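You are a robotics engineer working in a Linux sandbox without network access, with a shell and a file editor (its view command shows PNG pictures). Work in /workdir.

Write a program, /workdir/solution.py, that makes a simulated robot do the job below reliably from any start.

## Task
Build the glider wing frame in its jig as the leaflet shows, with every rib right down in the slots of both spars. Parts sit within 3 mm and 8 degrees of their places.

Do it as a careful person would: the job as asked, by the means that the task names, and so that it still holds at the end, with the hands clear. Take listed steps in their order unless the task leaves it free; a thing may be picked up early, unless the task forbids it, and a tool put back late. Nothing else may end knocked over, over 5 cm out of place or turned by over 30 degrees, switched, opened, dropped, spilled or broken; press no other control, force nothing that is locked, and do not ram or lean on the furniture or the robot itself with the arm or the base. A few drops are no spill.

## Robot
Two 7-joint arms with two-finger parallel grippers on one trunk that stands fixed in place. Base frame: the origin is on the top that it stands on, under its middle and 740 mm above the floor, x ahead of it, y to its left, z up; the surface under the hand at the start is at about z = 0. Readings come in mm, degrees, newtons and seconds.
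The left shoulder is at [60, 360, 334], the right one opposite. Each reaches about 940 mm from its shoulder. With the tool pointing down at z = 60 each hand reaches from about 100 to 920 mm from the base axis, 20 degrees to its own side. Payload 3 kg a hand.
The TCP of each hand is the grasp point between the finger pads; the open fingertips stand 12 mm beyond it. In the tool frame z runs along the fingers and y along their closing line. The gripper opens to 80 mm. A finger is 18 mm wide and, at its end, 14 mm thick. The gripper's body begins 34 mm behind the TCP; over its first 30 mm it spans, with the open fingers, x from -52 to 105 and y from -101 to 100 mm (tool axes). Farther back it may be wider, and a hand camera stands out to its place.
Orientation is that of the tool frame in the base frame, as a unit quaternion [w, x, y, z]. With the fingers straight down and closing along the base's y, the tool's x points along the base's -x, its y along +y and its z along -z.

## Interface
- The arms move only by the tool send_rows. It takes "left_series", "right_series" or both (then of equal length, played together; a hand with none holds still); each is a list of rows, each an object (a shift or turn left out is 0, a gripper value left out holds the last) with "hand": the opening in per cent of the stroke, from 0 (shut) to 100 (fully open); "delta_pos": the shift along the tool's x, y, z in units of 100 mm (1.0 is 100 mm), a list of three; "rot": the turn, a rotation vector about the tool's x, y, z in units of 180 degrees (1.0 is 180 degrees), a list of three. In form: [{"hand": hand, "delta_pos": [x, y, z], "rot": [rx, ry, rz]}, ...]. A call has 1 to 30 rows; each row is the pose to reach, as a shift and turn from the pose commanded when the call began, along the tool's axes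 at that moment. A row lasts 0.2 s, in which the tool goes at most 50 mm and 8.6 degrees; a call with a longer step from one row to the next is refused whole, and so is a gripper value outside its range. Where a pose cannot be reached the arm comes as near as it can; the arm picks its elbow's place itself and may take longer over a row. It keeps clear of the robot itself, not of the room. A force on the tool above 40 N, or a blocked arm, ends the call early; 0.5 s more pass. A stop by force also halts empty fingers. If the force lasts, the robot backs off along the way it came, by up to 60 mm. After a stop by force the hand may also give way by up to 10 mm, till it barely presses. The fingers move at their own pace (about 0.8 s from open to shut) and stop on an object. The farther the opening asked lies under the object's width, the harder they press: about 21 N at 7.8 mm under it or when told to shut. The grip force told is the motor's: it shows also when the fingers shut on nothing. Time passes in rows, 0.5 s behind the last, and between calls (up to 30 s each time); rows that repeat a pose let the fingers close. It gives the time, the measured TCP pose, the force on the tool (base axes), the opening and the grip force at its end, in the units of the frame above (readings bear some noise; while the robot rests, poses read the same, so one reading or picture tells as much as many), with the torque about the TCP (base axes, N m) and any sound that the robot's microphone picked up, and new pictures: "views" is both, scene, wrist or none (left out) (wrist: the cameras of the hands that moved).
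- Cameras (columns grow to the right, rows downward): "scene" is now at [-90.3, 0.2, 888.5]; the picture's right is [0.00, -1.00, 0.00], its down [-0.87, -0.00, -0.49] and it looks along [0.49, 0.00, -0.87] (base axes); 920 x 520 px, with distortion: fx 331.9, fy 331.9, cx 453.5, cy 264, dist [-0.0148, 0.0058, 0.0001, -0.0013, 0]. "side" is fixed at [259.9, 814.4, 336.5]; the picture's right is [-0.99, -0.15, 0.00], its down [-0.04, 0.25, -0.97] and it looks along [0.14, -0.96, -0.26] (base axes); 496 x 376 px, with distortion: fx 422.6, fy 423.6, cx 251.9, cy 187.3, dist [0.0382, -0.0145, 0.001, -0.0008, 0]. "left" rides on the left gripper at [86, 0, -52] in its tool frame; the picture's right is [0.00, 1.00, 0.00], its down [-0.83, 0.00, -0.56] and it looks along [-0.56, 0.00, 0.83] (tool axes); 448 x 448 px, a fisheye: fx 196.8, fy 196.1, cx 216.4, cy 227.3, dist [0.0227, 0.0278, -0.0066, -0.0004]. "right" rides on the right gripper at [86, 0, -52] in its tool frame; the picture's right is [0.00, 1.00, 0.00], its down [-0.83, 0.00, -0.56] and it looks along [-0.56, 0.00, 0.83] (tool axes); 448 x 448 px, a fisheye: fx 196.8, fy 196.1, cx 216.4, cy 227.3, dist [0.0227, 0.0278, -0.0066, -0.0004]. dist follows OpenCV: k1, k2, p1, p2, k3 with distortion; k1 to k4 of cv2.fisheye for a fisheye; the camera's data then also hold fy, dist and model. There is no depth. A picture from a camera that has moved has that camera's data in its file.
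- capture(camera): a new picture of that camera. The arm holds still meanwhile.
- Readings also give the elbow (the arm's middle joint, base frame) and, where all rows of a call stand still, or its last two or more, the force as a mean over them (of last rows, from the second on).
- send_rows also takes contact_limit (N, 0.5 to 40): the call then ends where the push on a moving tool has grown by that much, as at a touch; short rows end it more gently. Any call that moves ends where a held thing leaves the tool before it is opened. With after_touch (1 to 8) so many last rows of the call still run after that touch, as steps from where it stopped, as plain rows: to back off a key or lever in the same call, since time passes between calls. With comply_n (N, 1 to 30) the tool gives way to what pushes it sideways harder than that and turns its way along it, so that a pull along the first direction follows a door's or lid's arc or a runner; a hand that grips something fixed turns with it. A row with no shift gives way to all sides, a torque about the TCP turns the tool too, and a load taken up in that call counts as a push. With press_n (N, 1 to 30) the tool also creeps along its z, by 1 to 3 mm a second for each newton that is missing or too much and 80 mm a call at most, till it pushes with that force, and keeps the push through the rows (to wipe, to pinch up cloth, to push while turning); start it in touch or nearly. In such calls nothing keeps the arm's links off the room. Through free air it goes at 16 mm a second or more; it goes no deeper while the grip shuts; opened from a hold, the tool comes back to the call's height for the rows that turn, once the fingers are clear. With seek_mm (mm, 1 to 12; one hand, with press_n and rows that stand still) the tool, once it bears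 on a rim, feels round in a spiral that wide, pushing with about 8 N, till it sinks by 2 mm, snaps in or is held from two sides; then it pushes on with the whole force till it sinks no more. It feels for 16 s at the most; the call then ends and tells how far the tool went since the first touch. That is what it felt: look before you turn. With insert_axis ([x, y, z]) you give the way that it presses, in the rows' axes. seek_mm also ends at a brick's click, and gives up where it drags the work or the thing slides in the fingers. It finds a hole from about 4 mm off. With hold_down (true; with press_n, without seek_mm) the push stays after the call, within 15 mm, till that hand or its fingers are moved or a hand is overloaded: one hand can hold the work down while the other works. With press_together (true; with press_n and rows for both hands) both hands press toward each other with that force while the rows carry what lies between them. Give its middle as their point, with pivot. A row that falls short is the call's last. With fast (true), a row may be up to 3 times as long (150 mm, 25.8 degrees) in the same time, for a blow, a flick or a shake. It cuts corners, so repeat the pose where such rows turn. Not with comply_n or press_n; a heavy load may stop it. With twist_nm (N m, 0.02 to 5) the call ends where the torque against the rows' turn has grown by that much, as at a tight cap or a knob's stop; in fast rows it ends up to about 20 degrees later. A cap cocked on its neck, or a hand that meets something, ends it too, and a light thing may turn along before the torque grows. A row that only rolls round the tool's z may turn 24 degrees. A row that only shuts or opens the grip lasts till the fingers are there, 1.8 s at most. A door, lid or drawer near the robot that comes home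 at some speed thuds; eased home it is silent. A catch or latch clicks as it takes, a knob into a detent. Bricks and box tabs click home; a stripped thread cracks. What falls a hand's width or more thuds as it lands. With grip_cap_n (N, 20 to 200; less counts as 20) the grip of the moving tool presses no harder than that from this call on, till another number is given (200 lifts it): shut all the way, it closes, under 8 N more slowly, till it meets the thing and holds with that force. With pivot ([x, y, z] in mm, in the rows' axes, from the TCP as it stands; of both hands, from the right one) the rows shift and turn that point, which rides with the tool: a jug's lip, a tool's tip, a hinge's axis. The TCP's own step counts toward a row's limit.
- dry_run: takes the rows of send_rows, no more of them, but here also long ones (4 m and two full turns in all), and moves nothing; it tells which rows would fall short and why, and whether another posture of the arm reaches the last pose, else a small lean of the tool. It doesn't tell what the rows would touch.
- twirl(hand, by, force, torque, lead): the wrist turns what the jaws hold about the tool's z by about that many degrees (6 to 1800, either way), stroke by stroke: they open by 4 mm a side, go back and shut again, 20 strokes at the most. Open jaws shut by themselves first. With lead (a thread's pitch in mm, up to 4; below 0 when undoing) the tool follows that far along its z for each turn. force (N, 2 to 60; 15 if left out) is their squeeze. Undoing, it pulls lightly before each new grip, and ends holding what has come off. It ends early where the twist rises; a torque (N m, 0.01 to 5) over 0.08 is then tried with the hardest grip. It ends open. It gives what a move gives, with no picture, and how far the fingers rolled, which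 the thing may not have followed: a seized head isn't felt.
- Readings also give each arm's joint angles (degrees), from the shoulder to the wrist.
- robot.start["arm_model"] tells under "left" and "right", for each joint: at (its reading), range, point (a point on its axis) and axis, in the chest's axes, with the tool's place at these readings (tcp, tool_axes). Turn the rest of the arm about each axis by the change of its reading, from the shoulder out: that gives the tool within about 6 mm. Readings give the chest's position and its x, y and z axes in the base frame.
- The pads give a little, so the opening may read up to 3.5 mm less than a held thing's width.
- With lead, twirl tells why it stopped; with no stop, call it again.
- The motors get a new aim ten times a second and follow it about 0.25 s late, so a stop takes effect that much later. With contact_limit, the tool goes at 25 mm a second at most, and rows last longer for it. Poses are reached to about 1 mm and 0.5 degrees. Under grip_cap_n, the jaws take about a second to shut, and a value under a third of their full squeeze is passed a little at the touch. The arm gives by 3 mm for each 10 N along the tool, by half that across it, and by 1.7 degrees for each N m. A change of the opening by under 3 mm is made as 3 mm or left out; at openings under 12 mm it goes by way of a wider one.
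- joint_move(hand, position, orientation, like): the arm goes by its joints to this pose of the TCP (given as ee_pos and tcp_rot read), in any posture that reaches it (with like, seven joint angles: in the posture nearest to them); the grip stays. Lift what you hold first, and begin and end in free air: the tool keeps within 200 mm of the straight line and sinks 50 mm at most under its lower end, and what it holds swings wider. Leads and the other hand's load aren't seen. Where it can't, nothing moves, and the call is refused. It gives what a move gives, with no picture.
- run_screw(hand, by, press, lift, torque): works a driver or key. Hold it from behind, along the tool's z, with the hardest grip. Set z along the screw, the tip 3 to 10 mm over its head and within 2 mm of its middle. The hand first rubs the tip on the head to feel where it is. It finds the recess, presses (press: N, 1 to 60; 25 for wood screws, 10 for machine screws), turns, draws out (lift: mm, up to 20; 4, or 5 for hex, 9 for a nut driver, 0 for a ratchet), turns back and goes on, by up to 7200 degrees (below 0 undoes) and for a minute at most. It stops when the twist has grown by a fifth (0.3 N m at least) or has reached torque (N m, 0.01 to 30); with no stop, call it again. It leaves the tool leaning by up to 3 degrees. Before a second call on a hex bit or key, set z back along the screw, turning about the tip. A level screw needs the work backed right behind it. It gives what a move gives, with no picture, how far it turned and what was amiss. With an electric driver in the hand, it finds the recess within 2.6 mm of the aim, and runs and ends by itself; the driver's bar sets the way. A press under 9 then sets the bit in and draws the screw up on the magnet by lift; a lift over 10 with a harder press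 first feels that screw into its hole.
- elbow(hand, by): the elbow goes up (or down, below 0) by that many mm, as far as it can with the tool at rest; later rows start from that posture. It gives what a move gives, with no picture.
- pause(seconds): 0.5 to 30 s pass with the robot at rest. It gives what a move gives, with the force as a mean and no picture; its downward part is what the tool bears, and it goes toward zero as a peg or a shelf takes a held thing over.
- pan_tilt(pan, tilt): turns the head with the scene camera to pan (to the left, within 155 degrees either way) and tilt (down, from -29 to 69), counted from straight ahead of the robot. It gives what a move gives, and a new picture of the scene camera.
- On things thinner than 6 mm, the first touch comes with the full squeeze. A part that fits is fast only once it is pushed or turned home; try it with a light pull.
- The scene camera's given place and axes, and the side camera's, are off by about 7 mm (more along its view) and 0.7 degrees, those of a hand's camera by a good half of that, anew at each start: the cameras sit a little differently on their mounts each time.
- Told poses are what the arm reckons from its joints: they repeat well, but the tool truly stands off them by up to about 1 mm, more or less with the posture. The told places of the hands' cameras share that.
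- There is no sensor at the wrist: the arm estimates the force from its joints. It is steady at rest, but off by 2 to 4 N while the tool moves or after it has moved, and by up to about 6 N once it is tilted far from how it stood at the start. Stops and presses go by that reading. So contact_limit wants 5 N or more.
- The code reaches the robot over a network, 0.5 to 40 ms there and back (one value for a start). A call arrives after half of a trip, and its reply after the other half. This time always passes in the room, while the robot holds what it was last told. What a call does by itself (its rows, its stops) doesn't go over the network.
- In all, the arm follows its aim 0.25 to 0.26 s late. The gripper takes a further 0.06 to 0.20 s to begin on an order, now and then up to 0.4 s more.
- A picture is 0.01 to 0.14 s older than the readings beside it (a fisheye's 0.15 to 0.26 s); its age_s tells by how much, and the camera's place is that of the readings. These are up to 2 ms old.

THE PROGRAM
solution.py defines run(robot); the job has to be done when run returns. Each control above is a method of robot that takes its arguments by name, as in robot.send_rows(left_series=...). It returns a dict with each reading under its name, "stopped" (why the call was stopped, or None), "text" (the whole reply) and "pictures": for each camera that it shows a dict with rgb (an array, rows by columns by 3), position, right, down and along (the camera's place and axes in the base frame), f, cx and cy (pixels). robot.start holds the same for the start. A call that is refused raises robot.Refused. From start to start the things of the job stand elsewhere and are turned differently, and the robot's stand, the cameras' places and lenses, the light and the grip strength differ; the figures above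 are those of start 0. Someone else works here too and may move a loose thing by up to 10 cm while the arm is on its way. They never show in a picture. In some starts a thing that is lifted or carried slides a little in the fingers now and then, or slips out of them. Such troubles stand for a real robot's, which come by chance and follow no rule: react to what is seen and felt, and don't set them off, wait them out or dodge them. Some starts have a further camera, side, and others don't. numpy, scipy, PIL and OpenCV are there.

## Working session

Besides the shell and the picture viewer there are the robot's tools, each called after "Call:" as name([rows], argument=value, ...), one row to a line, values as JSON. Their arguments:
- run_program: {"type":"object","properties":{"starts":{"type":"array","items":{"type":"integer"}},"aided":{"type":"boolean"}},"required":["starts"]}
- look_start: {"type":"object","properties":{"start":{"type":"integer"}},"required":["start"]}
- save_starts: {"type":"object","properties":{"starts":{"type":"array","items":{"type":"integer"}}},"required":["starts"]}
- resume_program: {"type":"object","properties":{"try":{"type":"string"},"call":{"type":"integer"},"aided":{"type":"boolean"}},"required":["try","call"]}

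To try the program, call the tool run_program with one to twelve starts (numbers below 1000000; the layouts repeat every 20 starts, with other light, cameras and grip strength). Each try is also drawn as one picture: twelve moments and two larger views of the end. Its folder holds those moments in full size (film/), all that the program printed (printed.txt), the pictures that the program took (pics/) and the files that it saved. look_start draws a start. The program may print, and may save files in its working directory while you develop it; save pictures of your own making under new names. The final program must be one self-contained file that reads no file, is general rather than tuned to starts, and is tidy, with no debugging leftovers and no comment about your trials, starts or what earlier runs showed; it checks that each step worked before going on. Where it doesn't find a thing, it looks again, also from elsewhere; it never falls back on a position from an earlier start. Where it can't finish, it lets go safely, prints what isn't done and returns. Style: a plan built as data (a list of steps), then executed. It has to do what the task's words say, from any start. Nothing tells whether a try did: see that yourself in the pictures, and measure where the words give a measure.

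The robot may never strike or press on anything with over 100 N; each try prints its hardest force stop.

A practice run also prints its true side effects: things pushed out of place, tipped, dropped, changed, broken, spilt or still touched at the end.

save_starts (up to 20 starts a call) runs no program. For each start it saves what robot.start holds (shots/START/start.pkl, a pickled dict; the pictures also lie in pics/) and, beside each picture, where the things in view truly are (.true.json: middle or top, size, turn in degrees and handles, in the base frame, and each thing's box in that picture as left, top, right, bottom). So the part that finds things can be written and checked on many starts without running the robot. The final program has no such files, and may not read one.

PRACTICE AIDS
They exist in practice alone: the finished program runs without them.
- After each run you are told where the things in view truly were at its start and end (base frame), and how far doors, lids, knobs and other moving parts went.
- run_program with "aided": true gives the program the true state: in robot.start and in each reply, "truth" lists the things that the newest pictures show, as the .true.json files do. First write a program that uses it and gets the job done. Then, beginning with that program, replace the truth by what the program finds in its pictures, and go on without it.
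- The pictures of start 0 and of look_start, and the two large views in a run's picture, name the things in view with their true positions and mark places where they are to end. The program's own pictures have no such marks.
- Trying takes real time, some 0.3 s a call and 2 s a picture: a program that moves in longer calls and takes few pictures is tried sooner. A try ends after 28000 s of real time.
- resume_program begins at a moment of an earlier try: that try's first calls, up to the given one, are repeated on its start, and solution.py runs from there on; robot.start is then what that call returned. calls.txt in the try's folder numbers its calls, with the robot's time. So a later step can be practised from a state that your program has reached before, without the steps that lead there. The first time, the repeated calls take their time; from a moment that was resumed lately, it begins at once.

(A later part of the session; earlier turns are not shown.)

```bash
cd /workdir; cat src/e_*.py
```

```text
# ---------------------------------------------------------------- finding, taking and fitting parts

HEAD_TURNS = [(0, 0), (18, -4), (-18, -4), (0, -12)]
LOOSE_SEARCH = [(0, 0), (0, 1.5), (0, -1.5), (-1.5, 0), (1.5, 0), (0, 3), (0, -3)]
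RIB_STARTED = 6.8   # no higher than this over its seat, a rib is in the main spar's slot
RIB_HALFWAY = 11.2  # no higher than this, it is either astride the spar or on the slot's floor
RIB_CAUGHT = 18.0   # no higher than this, it grips the spar, and to lift it would lift the frame
RIB_SEARCH = [(0, 3.5), (0, -3.5), (6, 0), (-6, 0), (0, 3.5)]
MEETING = np.array([380, 0, 145])   # where the hands pass a part from one to the other
SPARE_PLACES = [Pose((x, side * y, z), turn(Z, yaw))
                for x, y, z in ((95, 223, -BOARD_HEIGHT), (345, 300, -BOARD_HEIGHT), (345, 260, -BOARD_HEIGHT), (345, 340, -BOARD_HEIGHT),
                                (290, 300, -BOARD_HEIGHT), (110, 2, 0), (-40, 2, 0))
                for side in (1, -1) for yaw in (0, 180, 90, -90, 45, -45)]
DRAGS = np.array([way * np.array(shift) for shift in ((0, 25, 0), (60, 0, 0), (100, 0, 0), (0, 60, 0), (140, 0, 0)) for way in (1, -1)])


@dataclass
class Grasp:
    """How to take a part."""
    tool: Pose
    held: Pose              # the part's pose in the tool
    opening: float          # the fingers' gap when open
    width: float            # their gap when shut on the part
    play: float = 1.5       # by how much it may be wider than that
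    shortfall: float = 3    # how far short of its pose the tool may stop

    @property
    def up(self):
        return unit(Z - self.tool.R[2, 1] * self.tool.R[:, 1])

    @property
    def ready(self):
        return self.tool.shifted(45 * self.up)


class Bench:
    """What is known of the bench, and the skills for working at it."""

    def __init__(self, robot):
        self.robot = robot
        self.arms = self.left, self.right = Arm(robot, 'left'), Arm(robot, 'right')
        self.head_error = Pose()
        self.jig = self.leaflet = None
        self.loose = {kind: [] for kind in KINDS}
        self.seated = []
        self.astray = False     # whether the part in work, the first loose one of its kind, may lie anyhow
        self.tried = []         # poses of the tool in which it did not get that part
        self.origin = Pose()    # where that part was last lifted
        self.last_arm = self.left

    # -- what stands where

    def fitted(self):
        """The parts already in their seats, as bodies."""
        return [(kind.shape, self.jig * seat) for kind, seat in self.seated]

    def fixed(self):
        return [(JIG_SHAPE, self.jig), (LEAFLET_SHAPE, self.leaflet)] + self.fitted()

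    def lookalikes(self):
        """What has the colours of loose parts but is none."""
        return [(JIG_RIM, self.jig), (LEAFLET_SHAPE, self.leaflet)] + self.fitted()

    def is_seated(self, seat):
        return any(seat is other for _, other in self.seated)

    def missing(self, kind):
        return kind.count - sum(other is kind for other, _ in self.seated)

    def mislay(self, kind, pose):
        """Notes that the part in work has come to lie somewhere about this pose."""
        self.loose[kind].insert(0, kind.upright(pose))
        self.astray = True

    def bodies(self, without=None):
        """All that can hide a part or be knocked, but for the loose part with the pose without."""
        loose = [(kind.shape, pose) for kind, poses in self.loose.items() for pose in poses[:self.missing(kind)] if pose is not without]
        return self.fixed() + [(RAILS, self.jig)] + loose

    def room(self, arm, tool, points, bodies):
        """How far these points of the tool stay from everything, up to 20 mm; less where the pose strains the arm."""
        wrist, points = clearance(arm.wrist(tool), [(LEAFLET_SHAPE, self.leaflet)]) - WRIST_RADIUS, tool(points)
        hands = np.linalg.norm((tool.p - self.parking(self.other(arm)).p)[:2]) - HANDS_APART
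        return min(clearance(points, bodies + [(KEEP_OUT, self.jig)]), points[:, 2].min(), wrist, hands, 20 - 10 * arm.strain(tool))

    # -- moving about

    def arms_for(self, kind, pose):
        """Both arms, first the one that is better placed for the part."""
        return self.arms[::-1] if self.jig.inv()(pose(kind.middle))[1] < -150 else self.arms

    def other(self, arm):
        return self.left if arm is self.right else self.right

    def alone(self, arm):
        """The arm, once the other one is out of its way."""
        self.park(self.other(arm))
        return arm

    def travel(self, arm, goal, opening=None):
        """Takes the hand to the goal by the first of several ways that keeps clear, else by the clearest."""
        def ways():
            yield [goal]
            for height in (120, 300) if arm.kind else (120,):
                first, last = (pose.shifted(max(0, height - pose.p[2]) * Z) for pose in (start, goal))
                yield [first, last, goal]
                enter, leave = (pose.shifted((175 - self.jig.inv()(pose.p)[0]) * self.jig.R @ X) for pose in (first, last))
                halfway = Pose((enter.p + leave.p) / 2, attitude())
                halfway.R = attitude(arm.sign * ((arm.twist(start) + arm.twist(goal)) / 2 - arm.twist(halfway)))
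                yield [first, enter, halfway, leave, last, goal]

        start, bodies = arm.aim, self.bodies()
        points = np.r_[HAND_POINTS, finger_points(max(arm.gap, opening or 0))[::5]]
        if arm.kind:
            points = np.r_[points, arm.held(arm.kind.shape.points[::3])]
        enough = min(self.room(arm, pose, points, bodies) for pose in (start, goal)) - 1
        best = (-np.inf, None)
        for way in ways():
            room = min(self.room(arm, pose, points, bodies) for pose in path(start, way, 25, 15))
            best = max(best, (room, way), key=lambda option: option[0])
            if room >= enough:
                break
        arm.cruise(best[1], 32 if arm.kind else 48, opening)

    def parking(self, arm):
        return self.jig * Pose((265, 340 * arm.sign, 250), attitude())

    def park(self, *arms):
        for arm in arms:
            if arm.aim.off(self.parking(arm))[0] > 10:
                self.travel(arm, self.parking(arm))
            arm.unwind(20)

    def draw_back(self):
        """Takes both hands from where they began, first toward the robot and then to the sides."""
        for arm in self.arms:
            arm.move(arm.aim.shifted((min(0, 500 - arm.aim.p[0]), 0, 20)), self.parking(arm), opening=22)

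    # -- the head's camera

    def head_views(self, first=0):
        """Pictures from the head, each time turned another way."""
        middle = self.jig((150, 0, 0)) if self.jig else 400 * X
        for pan, tilt in HEAD_TURNS[first:] + HEAD_TURNS[:first]:
            reply = self.robot.pan_tilt(pan=float(np.degrees(np.arctan2(middle[1], middle[0] + 90)) + pan), tilt=62 + tilt)
            view = View(reply['pictures']['scene'])
            view.pose = view.pose * self.head_error
            yield view

    def spot_jig(self):
        """A view from the head that shows the jig, and the jig's pose in it."""
        for view in self.head_views():
            for _, rough in sweep([view], GREEN, JIG_PATTERN, [], (450, 0), 400, 3, np.arange(-90, 90, 1.5), (BOARD_HEIGHT,))[:2]:
                pose, share = fit_lines(JIG_LINES, rough, [view], [], (5, 5, 0, 0, 0, 2), np.zeros(6), (3, 2))
                if share > 0.45:
                    return view, pose
        raise Trouble('the jig is not to be seen')

    def find_jig(self):
        self.jig = self.spot_jig()[1]

    def find_leaflet(self):
        for view in self.head_views():
            for score, pose in sweep([view], INK, LEAFLET_PATTERN, [(JIG_SHAPE, self.jig)], (550, 0), 300, 2, range(-45, 46))[:1]:
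                if score > 0.45:
                    self.leaflet = pose
                    return
        raise Trouble('the leaflet is not to be seen')

    def calibrate_head(self):
        """Corrects the head's camera till it sees the jig where the hands' cameras do."""
        view, seen = self.spot_jig()
        told, view.pose = view.pose, self.jig * seen.inv() * view.pose
        fit_lines(JIG_LINES, self.jig, [view], [], np.zeros(6), (7, 7, 10, 0.5, 0.5, 0.5), (2, 2))
        self.head_error = self.head_error * told.inv() * view.pose

    def take_stock(self, attempt=0):
        """Lists for each kind the places where such a part is seen, the likeliest first.

        Later attempts look with the head turned another way, and with the hands' cameras.
        """
        views = [next(self.head_views(attempt % len(HEAD_TURNS)))]
        if attempt > 1:
            views += [self.left.look(), self.right.look()]
        masks, middle = self.lookalikes() if attempt else self.fixed(), self.jig((170, 0, 0))
        for kind in filter(self.missing, KINDS):
            yaws, lifts = np.arange(-90, 90 if kind.reversible else 270, 1.5), (0 if kind is SADDLE else 8,)
            peaks = [peak for view in views for peak in sweep([view], kind.paint, kind.pattern, masks, middle, 430, 3, yaws, lifts)]
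            self.loose[kind] = []
            for score, pose in sorted(peaks, key=lambda peak: -peak[0]):
                taken = [(kind.shape, other) for other in self.loose[kind]] + [(KEEP_OUT, self.jig)]
                on_bench = abs(self.jig.inv()(pose(kind.shape.points))[:, 0] - 180).max() < 380
                if score > 0.3 and on_bench and clearance(pose([kind.middle]), taken) > 10:
                    self.loose[kind].append(pose if abs(pose.yaw) <= 90 else kind.turned(pose, 180))

    # -- the hands' cameras

    def feel_board(self, side):
        """Touches a bare spot of the jig's board with a hand's fingertips: this fixes the height of that arm's readings."""
        arm = getattr(self, side)
        for x in (90, 30, 125):
            height = self.touch_down(arm, self.jig * Pose((x, 0, 12), attitude()), 0)
            arm.move(arm.aim.shifted(45 * Z), pace=15)
            if abs(height) < 2.5:
                return arm.correct(-height * Z)
        raise Trouble(f"the {side} hand does not feel the jig's board")

    def calibrate(self, side):
        """Shows the jig's lines to a hand's camera from several sides: this fixes both the camera and the jig."""
        arm = getattr(self, side)
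        for height in (90, 125):
            views, tools = [], []
            for yaw, pitch in ((-55, 25), (0, 14), (90, 28), (90, -15)):
                R = attitude(-arm.sign * yaw, pitch)
                self.travel(arm, self.jig * Pose((45, 0, height) + turn(Z, -arm.sign * yaw) @ (pitch + 20, 0, 0), R))
                views.append(arm.look())
                tools.append(arm.pose)
            yaws = self.jig.yaw + np.arange(-4, 4.1, 0.5)
            for _, rough in sweep(views, GREEN, JIG_PATTERN, [], self.jig.p, 50, 1.5, yaws, (BOARD_HEIGHT,))[:1]:
                pose, _ = fit_lines(JIG_LINES, rough, views, [], (10, 10, 2, 0, 0, 2), (4, 4, 4, 0.5, 0.5, 0.5), (12, 6, 3, 2))
                shares = [fit_lines(JIG_LINES, pose, [view], [], np.zeros(6), (9, 9, 9, 2, 2, 2), (4, 2, 2))[1] for view in views]
                if min(shares) > 0.7:
                    pose, arm.mount = hand_eye(tools, [pose.inv() * view.pose for view in views], rough, arm.mount)
                    if arm is self.left:
                        self.jig = pose
                    arm.correct(self.jig.p - pose.p)
                    self.park(arm)
                    return
        raise Trouble(f"the {side} hand's camera does not make out the jig's lines")

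    def viewpoint(self, arm, kind, pose, views=()):
        """A pose of the tool from which its camera sees the whole part, from above and from one side: another side than in the views."""
        points, bodies, cover = np.r_[HAND_POINTS, finger_points(arm.gap)[::5]], self.bodies(), hand_cover(arm.gap)
        part, options = pose(kind.shape.points[::7]), []
        for yaw, pitch, bearing, height in itertools.product(range(0, 360, 45), (0, 14), range(0, 360, 45), (140, 175)):
            R = attitude(pose.yaw + yaw, pitch)
            tool = Pose(pose(kind.middle + 75 * turn(Z, bearing) @ Y) + height * Z - R @ arm.mount.p, R)
            camera = tool * arm.mount
            seen = (unit(part - camera.p) @ camera.R[:, 2] > 0.55) & ~hidden(part, camera.p, [(cover, tool)])
            cost = 30 * (1 - seen.mean()) + 0.03 * (height - 140) + 4 * min(bearing % 180, -bearing % 180) / 45
            cost += sum(8 * (1 - ramp(abs((camera.p - view.pose.p) @ pose.R @ Y), 0, 100)) for view in views)
            cost += 0.01 * abs(arm.twist(tool)) + 0.005 * np.linalg.norm(tool.p - self.jig((100, 0, 0)))
            options.append((self.room(arm, tool, points, bodies) - cost, tool))
        merit, tool = max(options, key=lambda option: option[0])
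        if merit < 0:
            raise Trouble(f'there is no room to look at the {kind.name}')
        return tool

    def match(self, kind, pose, views, others):
        """Fits an upright part that stands within a few mm of the pose. Returns its pose and how well it fits."""
        yaw = 600 / kind.length
        for spans, blur in (((8, 5, 7, 0, 0, yaw), 1.5), ((3, 1.5, 2.5, 0, 0, yaw / 3), 1), ((12, 0, 0, 0, 0, 0), 1)):
            pose = align(kind.painted, kind.paint, pose, views, others + [(kind.shape, pose)], spans, blur)
        return refine(kind.shape, pose, views, others, (2, 2, 2, 0.5, 0.2, 2))

    def look_at(self, kind, pose, views=()):
        """A view of the upright part in this pose, from another side than the views."""
        arm = self.alone(self.arms_for(kind, pose)[0])
        self.travel(arm, self.viewpoint(arm, kind, pose, views), kind.openings[0])
        return arm.look()

    def recognise(self, kind, near, others):
        """The pose of a part that stands upright within a hand's width or so of the pose near, or None.

        One view leaves the depth in doubt, so of fits that are about as good, that at the expected height counts.
        """
        for _ in range(3):
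            view, yaws = self.look_at(kind, near), np.arange(0, 180 if kind.reversible else 360, 1.0)
            peaks = [peak for lift in (0, 8) for _, peak in
                     sweep([view], kind.paint, kind.pattern, self.lookalikes(), near(kind.middle), 170, 2, yaws, (lift,))[:2]]
            turns = (0, 90) if kind is SADDLE else (0,) if kind.reversible else (0, 180)
            fits = [self.match(kind, kind.turned(start, yaw), [view], others) for start in [near] + peaks for yaw in turns]
            pose, share = max((fit for fit in fits if fit[0].p[2] < BOARD_HEIGHT + 4), default=(near, 0),
                              key=lambda fit: fit[1] - 0.01 * abs(fit[0].p[2] - near.p[2]))
            if share < 0.5:
                return None
            if kind.apart(pose, near) < 40:
                return pose
            near = pose

    def locate(self, kind, near, others):
< truncated lines 282-467 >
...s(tool, -5, force)

    def put_aside(self, arm, seat=None):
        """Sets the held part down, as upright as the hand allows, in a free place from which it can be taken to the seat."""
        def resting(pitch):
            part = Pose(R=attitude(0, pitch)) * arm.held
            return part.shifted(-part(kind.middle) * (1, 1, 0) - part(kind.shape.points)[:, 2].min() * Z)

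        def free(place):
            points = place(kind.shape.points[::3])
            around = [body for body in others if body[0] is not JIG_SHAPE] + [(KEEP_OUT, self.jig)]
            return (clearance(points + Z, others) > 0 and clearance(points, around) > 12
                    and self.room(arm, place * arm.held.inv(), HAND_POINTS, others) > 5)

        def handy(place):
            upright = kind.upright(place, place(kind.shape.points)[:, 2].min())
            grasps = (self.plan_grasp(taker, kind, upright, others, seat, 0.7) for taker in self.arms)
            return kind.apart(place, self.origin) > 20 and any(grasps)

        kind, others = arm.kind, self.bodies()
        rests = [part for part in map(resting, range(-30, 46)) if (part * arm.held.inv())(HAND_POINTS)[:, 2].min() > 6]
        rest = min(rests, key=lambda part: part(kind.middle)[2] - 40 * part.R[2, 2], default=resting(0))
        places = list(filter(free, (self.jig * spare * rest for spare in SPARE_PLACES)))
        if not places:
            raise Trouble(f'there is no room to set the {kind.name} down')
        place = next(filter(handy, places), places[0])
        self.touch_down(arm, place * arm.held.inv())
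        self.mislay(kind, place)
        arm.let_go(min(arm.gap + 16, 80), 45 * Z)

    def get_rid(self, arm):
        """Puts the held part aside or, failing that, straight down where the hand is."""
        try:
            self.put_aside(arm)
        except Trouble:
            if not arm.kind:
                raise
            lowest = arm.aim(np.r_[arm.held(arm.kind.shape.points), finger_points(arm.gap)])[:, 2].min()
            arm.send(between(arm.aim, arm.aim.shifted(-lowest * Z), 3, 8), contact_limit=8)
            self.mislay(arm.kind, arm.pose * arm.held)
            arm.let_go(min(arm.gap + 16, 80), 45 * Z)

    def drag(self, kind, pose, others):
        """Slides a part that cannot be gripped, under the closed fingertips, to where it can."""
        frame, points = kind.upright(pose), pose(kind.shape.points)
        middle = points[np.abs(kind.shape.points[:, 0] - kind.middle[0]) < 20]
        top = middle[middle[:, 2] > middle[:, 2].max() - 2].mean(0)
        for shift in DRAGS @ frame.R.T:
            options = []
            for arm, yaw, pitch, aside in itertools.product(self.arms, range(0, 360, 90), (0, -10, -20, -28, 20), (0, 6, -6)):
                tool = Pose(top + aside * frame.R @ Y, attitude(frame.yaw + yaw, pitch)) * Pose((9 * np.sign(pitch), 0, -12))
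                ends = (tool, tool.shifted(shift))
                fingers = min(clearance(at.shifted(2 * Z)(finger_points(0)), others) for at in ends)
                if fingers > 1.5 and self.untried(ends[1]):
                    hand = min(self.room(arm, at, HAND_POINTS, others) for at in ends)
                    options.append((min(hand, 10) - 0.05 * abs(pitch) - 0.2 * abs(aside) - 0.005 * abs(arm.twist(tool)), arm, tool))
            merit, arm, tool = max(options, key=lambda option: option[0], default=(0, None, None))
            if merit > 2 and clearance(points + shift + 3 * Z, others) > 0 and self.improvise(kind, pose.shifted(shift), others):
                self.tried.append(tool.shifted(shift))
                pressed = tool.shifted((self.touch_down(self.alone(arm), tool, 0) - 1.5) * Z)
                arm.send(path(arm.aim, [pressed, pressed.shifted(shift)], 5, 8), contact_limit=20)
                self.loose[kind][0] = pose.shifted((arm.pose.p - tool.p) * (1, 1, 0))
                return arm.move(arm.aim.shifted(5 * Z), arm.aim.shifted(45 * Z), pace=15)
        self.tried = []
        raise Trouble(f'there is no room to take the {kind.name}')

    # -- fitting a part

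    def level(self, arm, beside):
        """Rests the held rib on top of both spars, beside its slots. That undoes a swing in the fingers and tells its height there."""
        rest = self.jig * beside * Pose((9, 0, 19.4), turn(Y, 5.5))
        home = rest * arm.held.inv()
        arm.held = home.shifted(self.touch_down(arm, home, force=18) * Z).inv() * rest
        arm.move(arm.aim.shifted(20 * Z), pace=10)

    def line_up(self, arm, seat, height, slack):
        """Holds the part this high over its seat and measures both in one picture. slack: how far it may have moved in the fingers.

        Returns the pose in which the tool has the part in its seat.
        """
        kind = arm.kind
        seat = self.jig.inv() * self.seat_for(arm, kind, seat, arm.held)
        over = (self.jig * seat * arm.held.inv()).shifted(height * Z)
        if arm.aim.off(over)[0] > 40:
            self.travel(arm, over.shifted(25 * Z))
        arm.move(over, pace=10, contact_limit=12)
        view, pose = arm.look(), arm.pose * arm.held
        for share, blur, doubt in ((1, 1.5, 0.1), (1 / 3, 1, 0.02)):
            pose = align(kind.shape.lengthwise(), kind.paint, pose, [view], [], np.multiply(slack, share), blur, doubt)
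        pose, _ = refine(kind.shape, pose, [view], self.fitted(), np.maximum(np.multiply(slack, 0.12), (0, 0.4, 0.3, 0.5, 0.2, 0.3)))
        arm.held = arm.pose.inv() * pose
        return self.jig_in(view, self.seated, [(kind.shape, pose)]) * seat * arm.held.inv()

    def try_at(self, arm, home, offset, height, goal, force):
        """Lowers the held part from the height toward goal, at an offset from its seat. Returns the height reached."""
        spot = home.shifted(self.jig.R @ (*offset, 0))
        arm.send(between(arm.aim, spot.shifted(height * Z), 3, 8) + [spot.shifted(height * Z)])
        return arm.press(spot, goal, force)

    def insert(self, arm, seat, clear):
        """Lowers a loosely fitting part from the height clear into its seat. Where it catches, it is lifted and measured anew."""
        for offset in LOOSE_SEARCH:
            home = self.line_up(arm, seat, clear + 8, (9, 0, 8, 0, 12 if arm.kind is SADDLE else 6, 0))
            if self.try_at(arm, home, offset, clear + 2, -5, 11) < clear / 3:
                return
            arm.send(between(arm.aim, arm.aim.shifted((home.p[2] + clear + 15 - arm.aim.p[2]) * Z), 5, 8))
        raise Trouble(f'the {arm.kind.name} does not go into its seat')

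    def start_rib(self, arm, seat):
        """Pushes the held rib, nose down, into the main spar's slot.

        Its place along itself is measured beside the station, where the printed line of the same colour is not behind it.
        """
        beside, nose_down = seat.shifted(12 * np.sign(seat.p[1]) * Y), Pose(R=turn(Y, -6))
        for along in (0, -1.5, 1.5):
            self.level(arm, beside)
            self.line_up(arm, beside * nose_down, 28, (12, 0, 0, 0, 0, 0))
            home = self.line_up(arm, seat * nose_down, 28, (1, 0, 0, 0, 0, 0))
            height = self.try_at(arm, home, (along, 0), 22, RIB_STARTED - 1.3, 22)
            if height < RIB_CAUGHT:
                return self.work_in(arm, Pose((arm.pose.p[0], *home.p[1:]), home.R), height)
            arm.send(between(arm.aim, home.shifted(40 * Z), 5, 8))
        raise Trouble(f'the {arm.kind.name} does not go onto the main spar')

    def work_in(self, arm, home, height):
        """Works a held rib that has caught on the main spar to and fro, along the spar and along itself, till it sinks in."""
        def slid():
            return ((arm.pose.p - home.p) @ self.jig.R)[:2]

        before = np.inf
        for goal in arm.sign * np.array(RIB_SEARCH):
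            way, pull, lag = unit(goal), 1.3, 0
            while height > RIB_STARTED and way @ slid() < way @ goal and lag < (6.5 if height < RIB_HALFWAY else 0.5):
                sinking, force = height < before - 0.7, 22 if height < RIB_HALFWAY else 30
                pull += 0 if sinking else 1.2
                before, height = height, self.try_at(arm, home, slid() if sinking else way * pull, height, RIB_STARTED - 1.3, force)
                lag = 0 if sinking else pull - way @ slid()

    def regrip(self, arm, kind, seat, height):
        """Grips a rib that is still caught this high on the main spar, and works it in once more."""
        held = Pose(kind.grip, attitude(0, 14)).inv()
        home = self.jig * seat * held.inv()
        self.clasp(arm, kind, Grasp(home.shifted(height * Z), held, 24, kind.width))
        self.work_in(arm, home, height)
        arm.let_go(13, 45 * Z)

    def release(self, arm, seat, away):
        """Leaves the held part in its seat."""
        self.seated.append((arm.kind, seat))
        self.last_arm = arm
        arm.let_go(max(13, 1.6 * arm.kind.width), away * Z)

    def lay(self, kind, seat, clear):
        """Fits a spar, the tube or the saddle, which goes home while it is held."""
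        if not self.is_seated(seat):
            arm = self.pick(kind, seat)
            self.insert(arm, seat, clear)
            self.release(arm, seat, 50)
        return self.check(self.last_arm, kind, seat)

    def slot_in(self, kind, seat):
        """Fits a rib, which is started while it is held and then pressed home."""
        if not self.is_seated(seat):
            arm = self.pick(kind, seat)
            self.start_rib(arm, seat)
            self.release(arm, seat, 20)
        self.press_home(self.last_arm, kind, seat, 13)

    def press_home(self, arm, kind, seat, proud):
        """Presses a rib, which stands up to proud mm high, into both spars in turn with one fingertip."""
        outline = kind.shape.points[:, ::2]

        def press(x, above, goal, force):
            under = outline[np.abs(outline[:, 0] - x) < 9]
            tips = self.jig * seat * Pose((x, 5.5, (under[:, 1] + np.tan(np.radians(10)) * (under[:, 0] - x)).max()), attitude(0, 10))
            home = tips.nudged((0, 0, -12, 0, 0, 0))
            over = Pose((*home.p[:2], BOARD_HEIGHT + outline[:, 1].max() + 12 + proud + 8), home.R)
            if arm.aim.off(over)[0] > 100:
                self.travel(arm, over.shifted(20 * Z), 0)
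            arm.move(over, pace=25, opening=0)
            arm.send(between(arm.aim, home.shifted((above + 2) * Z), 4, 8), contact_limit=12)
            height = arm.press(home, goal, force)
            arm.move(over, pace=10)
            return height

        rear = press(REAR_AT, proud, 2.5, 20) if proud > 5 else proud
        main = min(proud, 6)
        for force, aside in ((20, 0), (28, 1.5), (32, -1.5)):
            main = press(-5, main + 1, -3, force)
            if main > RIB_STARTED:
                break
            rear = press(REAR_AT, rear + 1, -3, force)
            if 4 < rear < 9:
                self.straighten(arm, seat, aside)
                rear = press(REAR_AT, rear + 1, -3, force)
            if max(main, rear) < 1.4:
                break
        arm.move(arm.aim.shifted(30 * Z))
        if not -2 < main < RIB_CAUGHT:
            self.check(arm, kind, seat)
        elif main > RIB_STARTED:
            self.regrip(arm, kind, seat, main)
        if not all(-2 < height < 2.2 for height in (main, rear)):
            raise Trouble(f'the {kind.name} stands {main:.1f} mm high at the main spar and {rear:.1f} mm at the rear one')

    def straighten(self, arm, seat, aside):
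        """Closes the fingers on a rib that rests on the rear spar beside its slot. That brings it over the slot, where it is started."""
        tool = self.jig * seat * Pose((REAR_AT, aside, 29), attitude())
        arm.move(tool.shifted(30 * Z), pace=15, opening=30)
        arm.move(tool, pace=8, contact_limit=12)
        arm.grip(0)
        arm.send(between(arm.aim, tool.shifted(-2.5 * Z), 1, 8))
        arm.let_go(13, 30 * Z)

    def press_ribs(self, ribs):
        """Feels that each rib is still right down, and presses it again."""
        for kind, seat in ribs:
            if not self.is_seated(seat):
                self.slot_in(kind, seat)
        for kind, seat in sorted(ribs, key=lambda rib: rib[1].p[1]):
            self.press_home(self.alone(self.left), kind, seat, 4)

    def check(self, arm, kind, seat):
        """Looks whether a fitted part is in its seat, and returns how far along itself it is off."""
        self.travel(arm, self.viewpoint(arm, kind, self.jig * seat))
        view, rest = arm.look(), [part for part in self.seated if part[1] is not seat]
        jig = self.jig_in(view, rest, [(kind.shape, self.jig * seat)])
        pose, others = jig * seat, [(other.shape, jig * at) for other, at in rest]
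        start = align(kind.painted, kind.paint, pose, [view], others + [(kind.shape, pose)], (25 if kind is TUBE else 5, 0, 0, 0, 0, 0))
        seen, share = refine(kind.shape, start, [view], others, (2, 0.7, 0.5, 1, 0.3, 0.3))
        off = np.abs(pose.to(seen))
        if share < 0.35 or (off > (30 if kind is TUBE else 3, 3, 3, 8, 3, 3)).any():
            self.seated.remove((kind, seat))
            self.mislay(kind, seen)
            raise Trouble(f'the {kind.name} is not in its seat')
        return pose.to(seen)[0]

    def lay_tube(self, kind, seat, clear):
        """Lays the tube in the notches, and slides it along them till it stands out alike at both ends."""
        off, held = self.lay(kind, seat, clear), Pose(kind.grip, attitude()).inv()
        arm = self.last_arm
        tool = self.seat_for(arm, kind, seat, held) * held.inv()
        for _ in range(3):
            if abs(off) < 1.3:
                break
            self.travel(arm, tool.shifted(45 * Z), 13)
            arm.move(tool, pace=10, contact_limit=12)
            arm.grip(0)
            arm.move(tool.shifted(-off * (self.jig * seat).R @ X), pace=2)
            arm.let_go(13, 50 * Z)
            off = self.check(arm, kind, seat)
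        if abs(off) > 2:
            raise Trouble(f'the {kind.name} lies {abs(off):.1f} mm off the middle')

    def hands_clear(self):
        """Lifts the hands off the work, sets down what one of them still holds, and parks them."""
        if not self.leaflet:
            return
        for arm in sorted(self.arms, key=lambda arm: bool(arm.kind)):
            if arm.aim.p[2] < 90 or arm.aim.off(self.other(arm).aim)[0] < 150:
                arm.move(arm.aim.shifted(2 * Z), arm.aim.shifted(-35 * arm.aim.R @ Z), pace=6)
            if arm.kind:
                self.get_rid(arm)
            self.park(arm)

    def recover(self, attempt):
        """Makes ready for another attempt: hands clear and, unless a part is known to be astray, a fresh look at where the parts are."""
        for arm in self.arms:
            if arm.dropped:
                self.mislay(*arm.dropped)
                arm.dropped = None
        self.hands_clear()
        if self.leaflet and not self.astray:
            self.take_stock(attempt)
```

```bash
cd /workdir; sed -n 282,467p src/e_bench.py; cat src/f_plan.py; grep -n "REAR_AT" src/*.py | head -3; grep -n "def press" -A22 src/d_arm.py
```

```text
        """The pose of a part that lies anyhow within two hands' widths of the pose near, or None."""
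        alike = [body for body in others if body[0] is kind.shape]
        masks = [(JIG_RIM, self.jig), (LEAFLET_SHAPE, self.leaflet)] + alike
        best, views = (near, 0), []
        for again in range(4):
            aim = kind.upright(best[0])
            for _ in range(2):
                views.append(self.look_at(kind, aim, views))
            fits = [(pose, score) for pose, score in make_out(kind, views, [best[0], self.origin], masks, others)
                    if all(kind.apart(pose, other) > 6 for _, other in alike)]
            pose, score = fits[0] if fits else (near, 0)
            if again and score > 0.45 and kind.apart(pose, best[0]) < 40:
                return kind.squared(pose)
            best = max(best, (pose, score), key=lambda fit: fit[1])
            views = views if kind.apart(best[0], aim) < 50 and len(views) < 4 else []

    def confirm(self, kind, view, pose, others):
        """Corrects the part's place across and its turn in a view along it. Returns its pose and how well it fits."""
        pose = align(kind.painted, kind.paint, pose, [view], others + [(kind.shape, pose)], (0, 2, 0, 0, 0, 150 / kind.length))
        return refine(kind.shape, pose, [view], others, (0.2, 2, 0.1, 0.5, 0.1, 2))

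    def jig_in(self, view, parts, others):
        """The jig's pose as the view shows it by these seated parts. That takes the arm's own error out of a measurement."""
        if len(parts) < 2:
            return self.jig
        return refine(joined([(kind.shape, seat) for kind, seat in parts]), self.jig, [view], others, (1, 1, 0.3, 0, 0, 0.2))[0]

    # -- taking a part

    def untried(self, tool):
        return not any(np.linalg.norm(tool.p - other.p) < 20 and abs(tool.R[:, 1] @ other.R[:, 1]) > 0.9 for other in self.tried)

    def plan_grasp(self, arm, kind, pose, others, seat, least=0.25):
        """The grasp of an upright part with enough room, both here and at the seat, that leans least; None if there is none."""
        if (np.abs(pose.R[2] - Z) > (0.2, 0.09, 1)).any():
            return None
        options = []
        for way, (rank, (pitch, roll, yaw)) in itertools.product(kind.twins(pose), enumerate(kind.leans)):
            held, slope = Pose(kind.grip, attitude(0, pitch)).inv(), np.degrees(np.arcsin(-way.R[2, 0]))
            rise = kind.width / 2 * abs(np.sin(np.radians(roll)))
            tipped = Pose(way.p + rise * Z, turn(Z, way.yaw + yaw) @ turn(Y, slope) @ turn(X, roll))
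            tool = tipped * held.inv()
            hand = min(self.room(arm, at, HAND_POINTS, others) for at in (tool, tool.shifted(45 * tipped.R @ Z)))
            if seat:
                hand = min(hand, self.room(arm, self.seat_for(arm, kind, seat, held) * held.inv(), HAND_POINTS, self.fixed()))
            for opening, aside in itertools.product(kind.openings, (0, 1, -1)):
                grasp = Grasp(tool * Pose(aside * Y), held, opening, kind.width)
                tips = grasp.tool(finger_points(opening))
                fingers = min(clearance(tips, others + [(kind.shape, pose)]), tips[:, 2].min())
                options.append((min(hand / 10, fingers / 2.5, 1) - 0.005 * rank - 0.05 * abs(aside) - 1e-4 * abs(arm.twist(tool)), grasp))
        merit, grasp = max(options, key=lambda option: option[0])
        return grasp if merit > least and self.untried(grasp.tool) else None

    def seat_for(self, arm, kind, seat, held):
        """The part's pose in its seat, the way round that suits the arm."""
        return min(kind.twins(self.jig * seat), key=lambda pose: abs(arm.twist(pose * held.inv())))

    def pick(self, kind, seat):
        """Takes a loose part of the kind, ready to go into the seat, and returns the arm that holds it.

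        Of two ribs it takes the one across the jig from the seat. A place where the hand finds nothing is struck off.
        """
        self.park(*self.arms)
        places = self.loose[kind]
        for _ in range(8):
            if not places:
                break
            if not self.astray:
                first = min(places[:self.missing(kind)], key=lambda place: self.jig.inv()(place.p)[1] * seat.p[1])
                places.sort(key=lambda place: place is not first)
            others = self.bodies(without=places[0])
            places[0] = pose = not self.astray and self.recognise(kind, places[0], others) or self.locate(kind, places[0], others)
            was_astray, self.astray = self.astray, bool(pose)
            if not pose:
                del places[0]
                if was_astray:
                    break
                continue
            arm, grasp = next(((arm, grasp) for arm in self.arms_for(kind, pose)
                               if (grasp := self.plan_grasp(arm, kind, pose, others, seat))), (None, None))
            if not grasp:
                self.bring_up(kind, pose, others, seat)
                continue
            self.travel(self.alone(arm), grasp.ready, grasp.opening)
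            pose, share = self.confirm(kind, arm.look(), pose, others)
            if share > 0.35 or was_astray:
                self.take(arm, kind, share > 0.35 and self.plan_grasp(arm, kind, pose, others, seat) or grasp)
                return arm
        raise Trouble(f'no {kind.name} is to be found')

    def clasp(self, arm, kind, grasp):
        """Lowers the open fingers round the part and closes them. Where a tip catches at a narrow gap, it tries a little to either side."""
        self.travel(arm, grasp.ready, grasp.opening)
        for aside in (0, 1, -1, 2, -2):
            tool = grasp.tool * Pose(aside * Y)
            near = tool.shifted(15 * grasp.up)
            arm.send(between(arm.aim, near, 10, 8) + between(near, tool, 5, 8), contact_limit=12)
            short = arm.pose.off(tool)[0]
            if not grasp.shortfall < short < 10:
                break
        if short > grasp.shortfall:
            raise Trouble(f'the fingers meet something at the {kind.name}')
        arm.grip(0)
        if not -3 < arm.gap - grasp.width < grasp.play:
            arm.grip(grasp.opening)
            raise Trouble(f'the fingers have missed the {kind.name}')
        slip = grasp.held.to(arm.pose.inv() * grasp.tool * grasp.held)
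        arm.kind, arm.held = kind, grasp.held.nudged(slip * (1, 0, 1, 0, 1, 0))

    def take(self, arm, kind, grasp):
        """Grips the first loose part of the kind and lifts it."""
        self.tried.append(grasp.tool)
        self.clasp(arm, kind, grasp)
        self.origin, self.astray, self.tried = self.loose[kind].pop(0), False, []
        arm.move(arm.aim.shifted(15 * grasp.up), pace=5)
        arm.move(grasp.ready, pace=15)

    # -- standing a part up again

    def makeshift_grasps(self, kind, pose):
        """Ways to take a part as it lies, each with what it costs. From each of them the hands can work round to the part's top."""
        for side, pitch, station in itertools.product(kind.sides, (0, 15, -15, -25, -30, 45), kind.stations):
            axes = pose.R @ side
            if axes[2, 2] < 0.5:
                continue
            tips, width = kind.hold(side @ attitude(0, pitch), station)
            if kind.needs_turning(tips.inv()) and not kind.next_hold(tips.inv()):
                continue
            roll = np.degrees(np.arctan2(axes[2, 1], axes[2, 2]))
            skews = {(round(-share * roll / 5) * 5, 0) for share in (0, 0.5, 1)}
            skews |= {(0, yaw) for yaw in (15, -15, 28, -28) if not kind.slender}
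            for (roll, yaw), depth in itertools.product(skews, (11, 6)):
                sink = width / 2 * abs(np.sin(np.radians(roll)))
                deeper = Pose((depth + sink - 12) * Z)
                tool = Pose(pose(tips.p), axes @ turn(X, roll) @ turn(Z, yaw) @ attitude(0, pitch)) * deeper
                from_top, tilt = np.degrees(np.arccos(np.clip((-tips.R[2, 2], -tool.R[2, 2]), -1, 1)))
                cost = 3 * min(from_top, 90) + 2 * tilt + abs(station) + 3 * abs(roll + yaw) - 15 * depth
                if sink < 6 and abs(roll) <= 35 and self.untried(tool):
                    yield cost / 1000, Grasp(tool, (tips * deeper).inv(), 0, width, 3 + abs(yaw) / 2, (depth + 1) / 2)

    def improvise(self, kind, pose, others):
        """The arm and the makeshift grasp that do best for room and cost; None if none has room."""
        best, close = (-np.inf, None), [body for body in others if clearance(pose(kind.shape.points[::5]), [body]) < 60]
        for cost, grasp in sorted(self.makeshift_grasps(kind, pose), key=lambda option: option[0]):
            if 1 - cost < best[0]:
                break
            rooms = {}
            for opening in np.minimum(grasp.width + np.array((10, 7, 16, 24)), 80):
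                tips = grasp.tool.shifted(5 * grasp.up)(finger_points(opening))
                rooms[opening] = min(clearance(tips, close + [(kind.shape, pose)]), tips[:, 2].min(), 3)
            grasp.opening = max(rooms, key=rooms.get)
            for arm in self.arms if rooms[grasp.opening] > 1.5 else ():
                hand = min(self.room(arm, at, HAND_POINTS, others) for at in (grasp.tool, grasp.ready))
                merit = min(hand / 12, rooms[grasp.opening] / 3) - cost - 5e-4 * abs(arm.twist(grasp.tool) + 40)
                if hand > 5 and merit > best[0]:
                    best = (merit, (arm, grasp))
        return best[1]

    def bring_up(self, kind, pose, others, seat):
        """Does something toward having the part stand upright with room around it."""
        choice = len(self.tried) % 4 < 3 and self.improvise(kind, pose, others)
        if not choice:
            return self.drag(kind, pose, others)
        arm, grasp = choice
        self.take(self.alone(arm), kind, grasp)
        while kind.needs_turning(arm.held):
            arm = self.hand_over(arm)
        self.put_aside(arm, seat)

    def hand_over(self, giver):
        """Passes the held part to the other hand, which takes it a quarter turn nearer its top. Returns that hand's arm."""
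        kind, taker = giver.kind, self.other(giver)
        tips, width = kind.next_hold(giver.held)
        first, second = giver.held.inv(), tips * Pose(-Z)
        along, up = np.sign(first.R[0, 0]) * X, -unit(unit(first.R[:, 2] * (0, 1, 1)) + second.R[:, 2])
        R = turn(Z, 90 * giver.sign) @ np.array([along, np.cross(up, along), up])
        self.travel(giver, Pose(MEETING - R @ (first.p + second.p) / 2, R) * first)
        self.clasp(taker, kind, Grasp(giver.pose * giver.held * second, second.inv(), width + 24, width, 3))
        giver.let_go(giver.gap + 20, -60 * giver.aim.R @ Z)
        return self.alone(taker)

    def touch_down(self, arm, tool, opening=None, force=8):
        """Brings the hand down gently till it bears on something, about in this pose. Returns how far above the pose that is."""
        self.travel(arm, tool.shifted(35 * Z), opening)
        arm.send(between(arm.aim, tool.shifted(14 * Z), 6, 8), contact_limit=12)
        return arm.press(tool, -5, force)
# ---------------------------------------------------------------- the job


def along_span(x, z):
    return Pose((x, 0, z), turn(Z, 90))


RIBS = [(kind, Pose(side * station * Y)) for kind, station in zip((ORANGE_RIB, WHITE_RIB, BLUE_RIB), STATIONS) for side in (-1, 1)]

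PLAN = [
    ('find the jig', Bench.find_jig, {}),
    ('draw the hands back', Bench.draw_back, {}),
    ('find the leaflet', Bench.find_leaflet, {}),
    ("feel the board's height with the left hand", Bench.feel_board, {'side': 'left'}),
    ("calibrate the left hand's camera", Bench.calibrate, {'side': 'left'}),
    ("feel the board's height with the right hand", Bench.feel_board, {'side': 'right'}),
    ("calibrate the right hand's camera", Bench.calibrate, {'side': 'right'}),
    ("calibrate the head's camera", Bench.calibrate_head, {}),
    ('measure where the leaflet stands', Bench.find_leaflet, {}),
    ('find the parts', Bench.take_stock, {}),
    ('rear spar into the jig', Bench.lay, {'kind': REAR_SPAR, 'seat': along_span(REAR_AT, 0), 'clear': 12}),
    ('main spar into the jig', Bench.lay, {'kind': MAIN_SPAR, 'seat': along_span(0, 0), 'clear': 12}),
    *[(f'{"left" if seat.p[1] > 0 else "right"} {kind.name} into both spars', Bench.slot_in, {'kind': kind, 'seat': seat})
      for kind, seat in RIBS],
    ('every rib right down', Bench.press_ribs, {'ribs': RIBS}),
    ('carbon tube into the notches', Bench.lay_tube, {'kind': TUBE, 'seat': along_span(TUBE_AT, TUBE_SEAT), 'clear': 14}),
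    ('servo saddle astride the rear spar', Bench.lay, {'kind': SADDLE, 'seat': along_span(REAR_AT, 0), 'clear': 25}),
    ('hands clear', Bench.hands_clear, {}),
]
ATTEMPTS = 12


def carry_out(bench, name, skill, arguments):
    """Does one step of the plan, if need be in several attempts. Tells whether it is done."""
    for attempt in range(ATTEMPTS):
        try:
            if attempt:
                bench.recover(attempt)
            skill(bench, **arguments)
            return True
        except (Trouble, ValueError, bench.robot.Refused) as trouble:
            print(f'{name}: {trouble}')
    return False


def run(robot):
    bench = Bench(robot)
    for number, step in enumerate(PLAN):
        if not carry_out(bench, *step):
            undone = PLAN[number:-1] if carry_out(bench, *PLAN[-1]) else PLAN[number:]
            if undone:
                print('Not done:', '; '.join(name for name, _, _ in undone))
                return
    print('The wing frame is built.')
src/c_kit.py:15:REAR_AT, TUBE_AT, TUBE_SEAT = 62.0, 22.0, 19.0
src/c_kit.py:46:    return Shape(Prism(under + slot(0, 5.8, 0, 10.3) + slot(REAR_AT, 5.8, 0, 7.3) + [(x[-1], 0)] + top, -3, 3))
src/c_kit.py:88:                      rectangle(-73, 153, -193, 193, 0, 40) + [(x, y, 0) for x in (0, REAR_AT) for y in range(-160, 161, 40)])
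155:    def press(self, home, goal, force):
156-        """Sinks straight toward home, till goal mm above it or till it pushes with the force.
157-
158-        Under a push the arm gives outward from its shoulder, so the aim leans against that.
159-        Takes the push off again and returns the height reached.
160-        """
161-        rows, ease = (2, 0.5) if self.kind else (4, 2.0)
162-        free, drift, outward = self.push, np.zeros(3), unit((home.p - self.shoulder) * (1, 1, 0))
163-        asked = height = self.pose.p[2] - home.p[2]
164-        while height > goal + 0.7 and asked > goal - 12 and self.push - free < force:
165-            asked -= np.clip(min(height - goal, 0.3 * (force + 2 - self.push + free)), 1.2, 3)
166-            drift = (drift - 0.5 * (self.pose.p - home.p) * (1, 1, 0)).clip(-1, 1)
167-            step = self.aim.to(home.shifted(drift - 0.12 * max(self.push - free, 0) * outward + asked * Z))
168-            stopped = self.send([self.aim.nudged(step * (n + 1) / rows) for n in range(rows)])['stopped']
169-            height = min(height, self.pose.p[2] - home.p[2])
170-            if stopped:
171-                break
172-        self.send(between(self.aim, Pose(self.pose.p + ease * Z, self.aim.R), 3, 8))
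173-        return height
174-
175-
```

```bash
cd /workdir; cat src/c_kit.py | sed -n 1,140p
```

```text
# ---------------------------------------------------------------- the kit, as measured

ORANGE = Paint((2.45, 0.49, 0.07), 0.35, darkest=0.25)
WHITE = Paint((1.0, 1.0, 1.0), 0.25, darkest=1.9)
BLUE = Paint((0.19, 0.65, 2.16), 0.4)
YELLOW = Paint((1.85, 1.1, 0.05), 0.25)
GREEN = Paint((0.7, 1.25, 1.05), 0.14)
LIGHT_WOOD = Paint((1.45, 1.02, 0.53), 0.2, darkest=0.4)
DARK_WOOD = Paint((1.74, 0.83, 0.43), 0.16, brightest=0.7)
BLACK = Paint((1.0, 1.0, 1.0), 0.45, brightest=0.35)
INK = Paint((0.85, 1.1, 1.05), 0.4, brightest=0.55)

# The jig's frame: the origin is on the board, in the middle of the main spar's line; x points to the rear spar.
BOARD_HEIGHT = 9.0
REAR_AT, TUBE_AT, TUBE_SEAT = 62.0, 22.0, 19.0
STATIONS = {30: 200, 90: 180, 150: 160}


def slot(at, width, mouth, floor):
    """Outline of a slot with a chamfered mouth, as met when going round the part."""
    s = np.sign(floor - mouth)
    side = [(width / 2 + 0.8, mouth), (width / 2, mouth + 1.2 * s), (width / 2, floor)]
    return [(at - s * a, b) for a, b in side] + [(at + s * a, b) for a, b in side[::-1]]


def spar_shape(height):
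    slots = [p for at in (150, 90, 30, -30, -90, -150) for p in slot(at, 6.8, height, height / 2)]
    return Shape(Prism([(-170, 0), (170, 0), (170, height)] + slots + [(-170, height)], -2.5, 2.5))


def rib_top(x, chord, height):
    """Height of a rib's upper edge at x behind its main notch."""
    s = np.clip(x / chord + 0.3, 0, 1)
    nose = 0.3 + 0.7 * np.sqrt(np.clip(1 - (1 - s / 0.3) ** 2, 0, 1))
    tail = 0.03 + 9.7 * (0.2969 * s**0.5 - 0.126 * s - 0.3516 * s**2 + 0.2843 * s**3 - 0.1015 * s**4)
    return height * np.where(s < 0.3, nose, tail) + np.interp(s, (0, 0.07, 0.25, 0.43, 0.8, 1), (-0.15, -0.4, 0, -0.25, 0, 0.4))


def rib_shape(chord, height):
    s = np.array([0, .004, .012, .025, .05, .08, .12, .17, .23, .3, .37, .45, .55, .65, .75, .85, .93, 1])
    x = (s - 0.3) * chord
    under = [(a, 0.3 * height * (1 - np.sqrt(1 - (1 - b / 0.17) ** 2))) for a, b in zip(x, s) if 0 < b < 0.18]
    top = [(a, rib_top(a, chord, height)) for a in x[::-1] if abs(a - TUBE_AT) > 7]
    notch = slot(TUBE_AT, 8.8, rib_top(TUBE_AT, chord, height), TUBE_SEAT)
    top = [p for p in top if p[0] > TUBE_AT] + notch + [p for p in top if p[0] < TUBE_AT]
    return Shape(Prism(under + slot(0, 5.8, 0, 10.3) + slot(REAR_AT, 5.8, 0, 7.3) + [(x[-1], 0)] + top, -3, 3))


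def strokes(*ends):
    """Points and directions along printed lines, each given by its two ends."""
    rows = [(p, unit(np.subtract(b, a))) for a, b in ends for p in np.linspace(a, b, int(np.linalg.norm(np.subtract(b, a)) / 5) + 1)]
    return np.array(rows).transpose(1, 0, 2)


def pattern(yes, no):
    """Probes for sweep(): places that have the paint, and places that have not."""
    return np.array([(*p, 1 / len(yes)) for p in yes] + [(*p, -1 / len(no)) for p in no])


def rectangle(x0, x1, y0, y1, z, step=20):
    xs, ys = (np.arange(a + step / 2, b, step) for a, b in ((x0, x1), (y0, y1)))
    return [(x, y, z) for x in xs for y in (y0, y1)] + [(x, y, z) for x in (x0, x1) for y in ys]


def top_pattern(shape):
    """Probes along the top of an upright part, beside it and beyond its ends."""
    x, y, z = shape.points.T
    ridge = [(at, z[np.abs(x - at) < 4].max()) for at in np.linspace(x.min() + 4, x.max() - 4, 14)]
    beyond = [(at + s * d, top) for s, (at, top) in ((-1, ridge[0]), (1, ridge[-1])) for d in (11, 15, 19, 23)]

    def pairs(places, apart):
        return [(at, s * apart, top) for at, top in places for s in (-1, 1)]

    return pattern(pairs(ridge, 0.6 * y.max()), pairs(ridge[::2], y.max() + 7) + pairs(beyond, 0.6 * y.max()))


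def borders(panels, scale):
    """Points along the borders of the leaflet's panels, drawn to this scale about their middles."""
    corners = np.array(panels, float)
    corners = scale * corners + (1 - scale) * corners.mean(1, keepdims=True)
    points = np.concatenate([corners + t * (np.roll(corners, 1, 1) - corners) for t in (0.2, 0.5, 0.8)])
    return SHEET(np.insert(points.reshape(-1, 2), 2, 0, axis=1))


JIG_SHAPE = Shape(box(-75, 155, -195, 195, -BOARD_HEIGHT, 0), spacing=20)
JIG_RIM = Shape(*[box(x, x + 5, -195, 195, -BOARD_HEIGHT, 0) for x in (-75, 150)], spacing=1000)
JIG_PATTERN = pattern(rectangle(-63, 143, -183, 183, 0, 40) + [(x, y, 0) for x in (-10, 10, 23, 52, 72, 85) for y in (-60, 0, 60)],
                      rectangle(-73, 153, -193, 193, 0, 40) + [(x, y, 0) for x in (0, REAR_AT) for y in range(-160, 161, 40)])
JIG_LINES = strokes(*[((a, s * y, 0), (b, s * y, 0)) for y, chord in STATIONS.items() for s in (-1, 1)
                      for a, b in ((5 - 0.3 * chord, -8), (8, 54), (70, 0.7 * chord - 5))],
                    *[((x, a, 0), (x, b, 0)) for x in (0, REAR_AT) for a, b in ((-82, -38), (-22, 22), (38, 82))])

# The rails of the racks beside and behind the jig, which the fingers keep off.
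RAILS = Shape(*[box(x0, x1, *sorted((s * y0, s * y1)), -BOARD_HEIGHT, top) for s in (-1, 1)
                for x0, x1, y0, y1, top in ((180, 280, 110, 130, 1), (54, 72, 241, 359, -1), (154, 172, 241, 359, -1))], spacing=20)

# Beyond the racks the hands stay above the height of a carton, and they never leave the bench sideways.
KEEP_OUT = Shape(*[box(-900, 900, *sorted((s * near, s * 1500)), -100, top) for s in (-1, 1) for near, top in ((415, 45), (475, 1500))],
                 spacing=1000)

# The leaflet's frame: the origin is on the table, under the middle of the sheet's foot; x points away from the reader.
SHEET = Pose((0, 0, 6), turn(Y, -60))
LEAFLET_SHAPE = Shape(box(0, 300, -210, 210, -120, 0, SHEET), box(0, 193, -210, 210, 0, 4), spacing=20)
DARK_PANELS = [[(225, 196), (262, 167), (226, 75), (190, 103)], [(50, 62), (86, 31), (50, -61), (14, -30)],
               [(79, -75), (79, -192), (12, -192), (12, -75)]]
LEAFLET_PATTERN = pattern(borders(DARK_PANELS, 0.85), borders(DARK_PANELS, 1.15))


CUBE_TURNS = Rotation.create_group('O').as_matrix().round()


@dataclass(eq=False)
class Kind:
    """A kind of part. Its frame: x along it, y across it, z up from its underside."""
    name: str
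    paint: Paint
    shape: Shape    # the first prism bears the paint
    count: int
    width: float    # between the fingers
    grip: tuple     # where the TCP is on it
    openings: tuple
    leans: list     # (pitch, roll, yaw) that the hand may have on it, the best first
    reversible: bool = True

    def __post_init__(self):
        self.painted = Shape(self.shape.prisms[0])
        self.pattern = top_pattern(self.painted)
        low, high = self.painted.points.min(0), self.painted.points.max(0)
        self.middle, self.length = (low + high) / 2, high[0] - low[0]
        self.skin = self.shape.prisms[0].skin(7)
        xs, beyond = np.linspace(-0.45, 0.45, 14) * self.length, [s * (self.length / 2 + d) for s in (-1, 1) for d in (10, 15, 20, 25)]
        self.bar = pattern([(x, 0, 0) for x in xs], [(x, y, 0) for x in xs[::2] for y in (-30, 30)] + [(x, 0, 0) for x in beyond])
        self.slender = self.length > 100
        self.sides = [R for R in CUBE_TURNS if R[0, 0] or not self.slender]
        self.tumbles = [R @ turn(X if self.slender else Z, half)
                        for R in self.sides if R[0, 0] >= 0 or not self.reversible for half in (0, 45)]
        self.stations = np.arange(10, self.length - (5 if self.reversible else 30), 16) - self.length / 2 if self.slender else [0]

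    def turned(self, pose, yaw):
        """The pose turned about the part's middle."""
```

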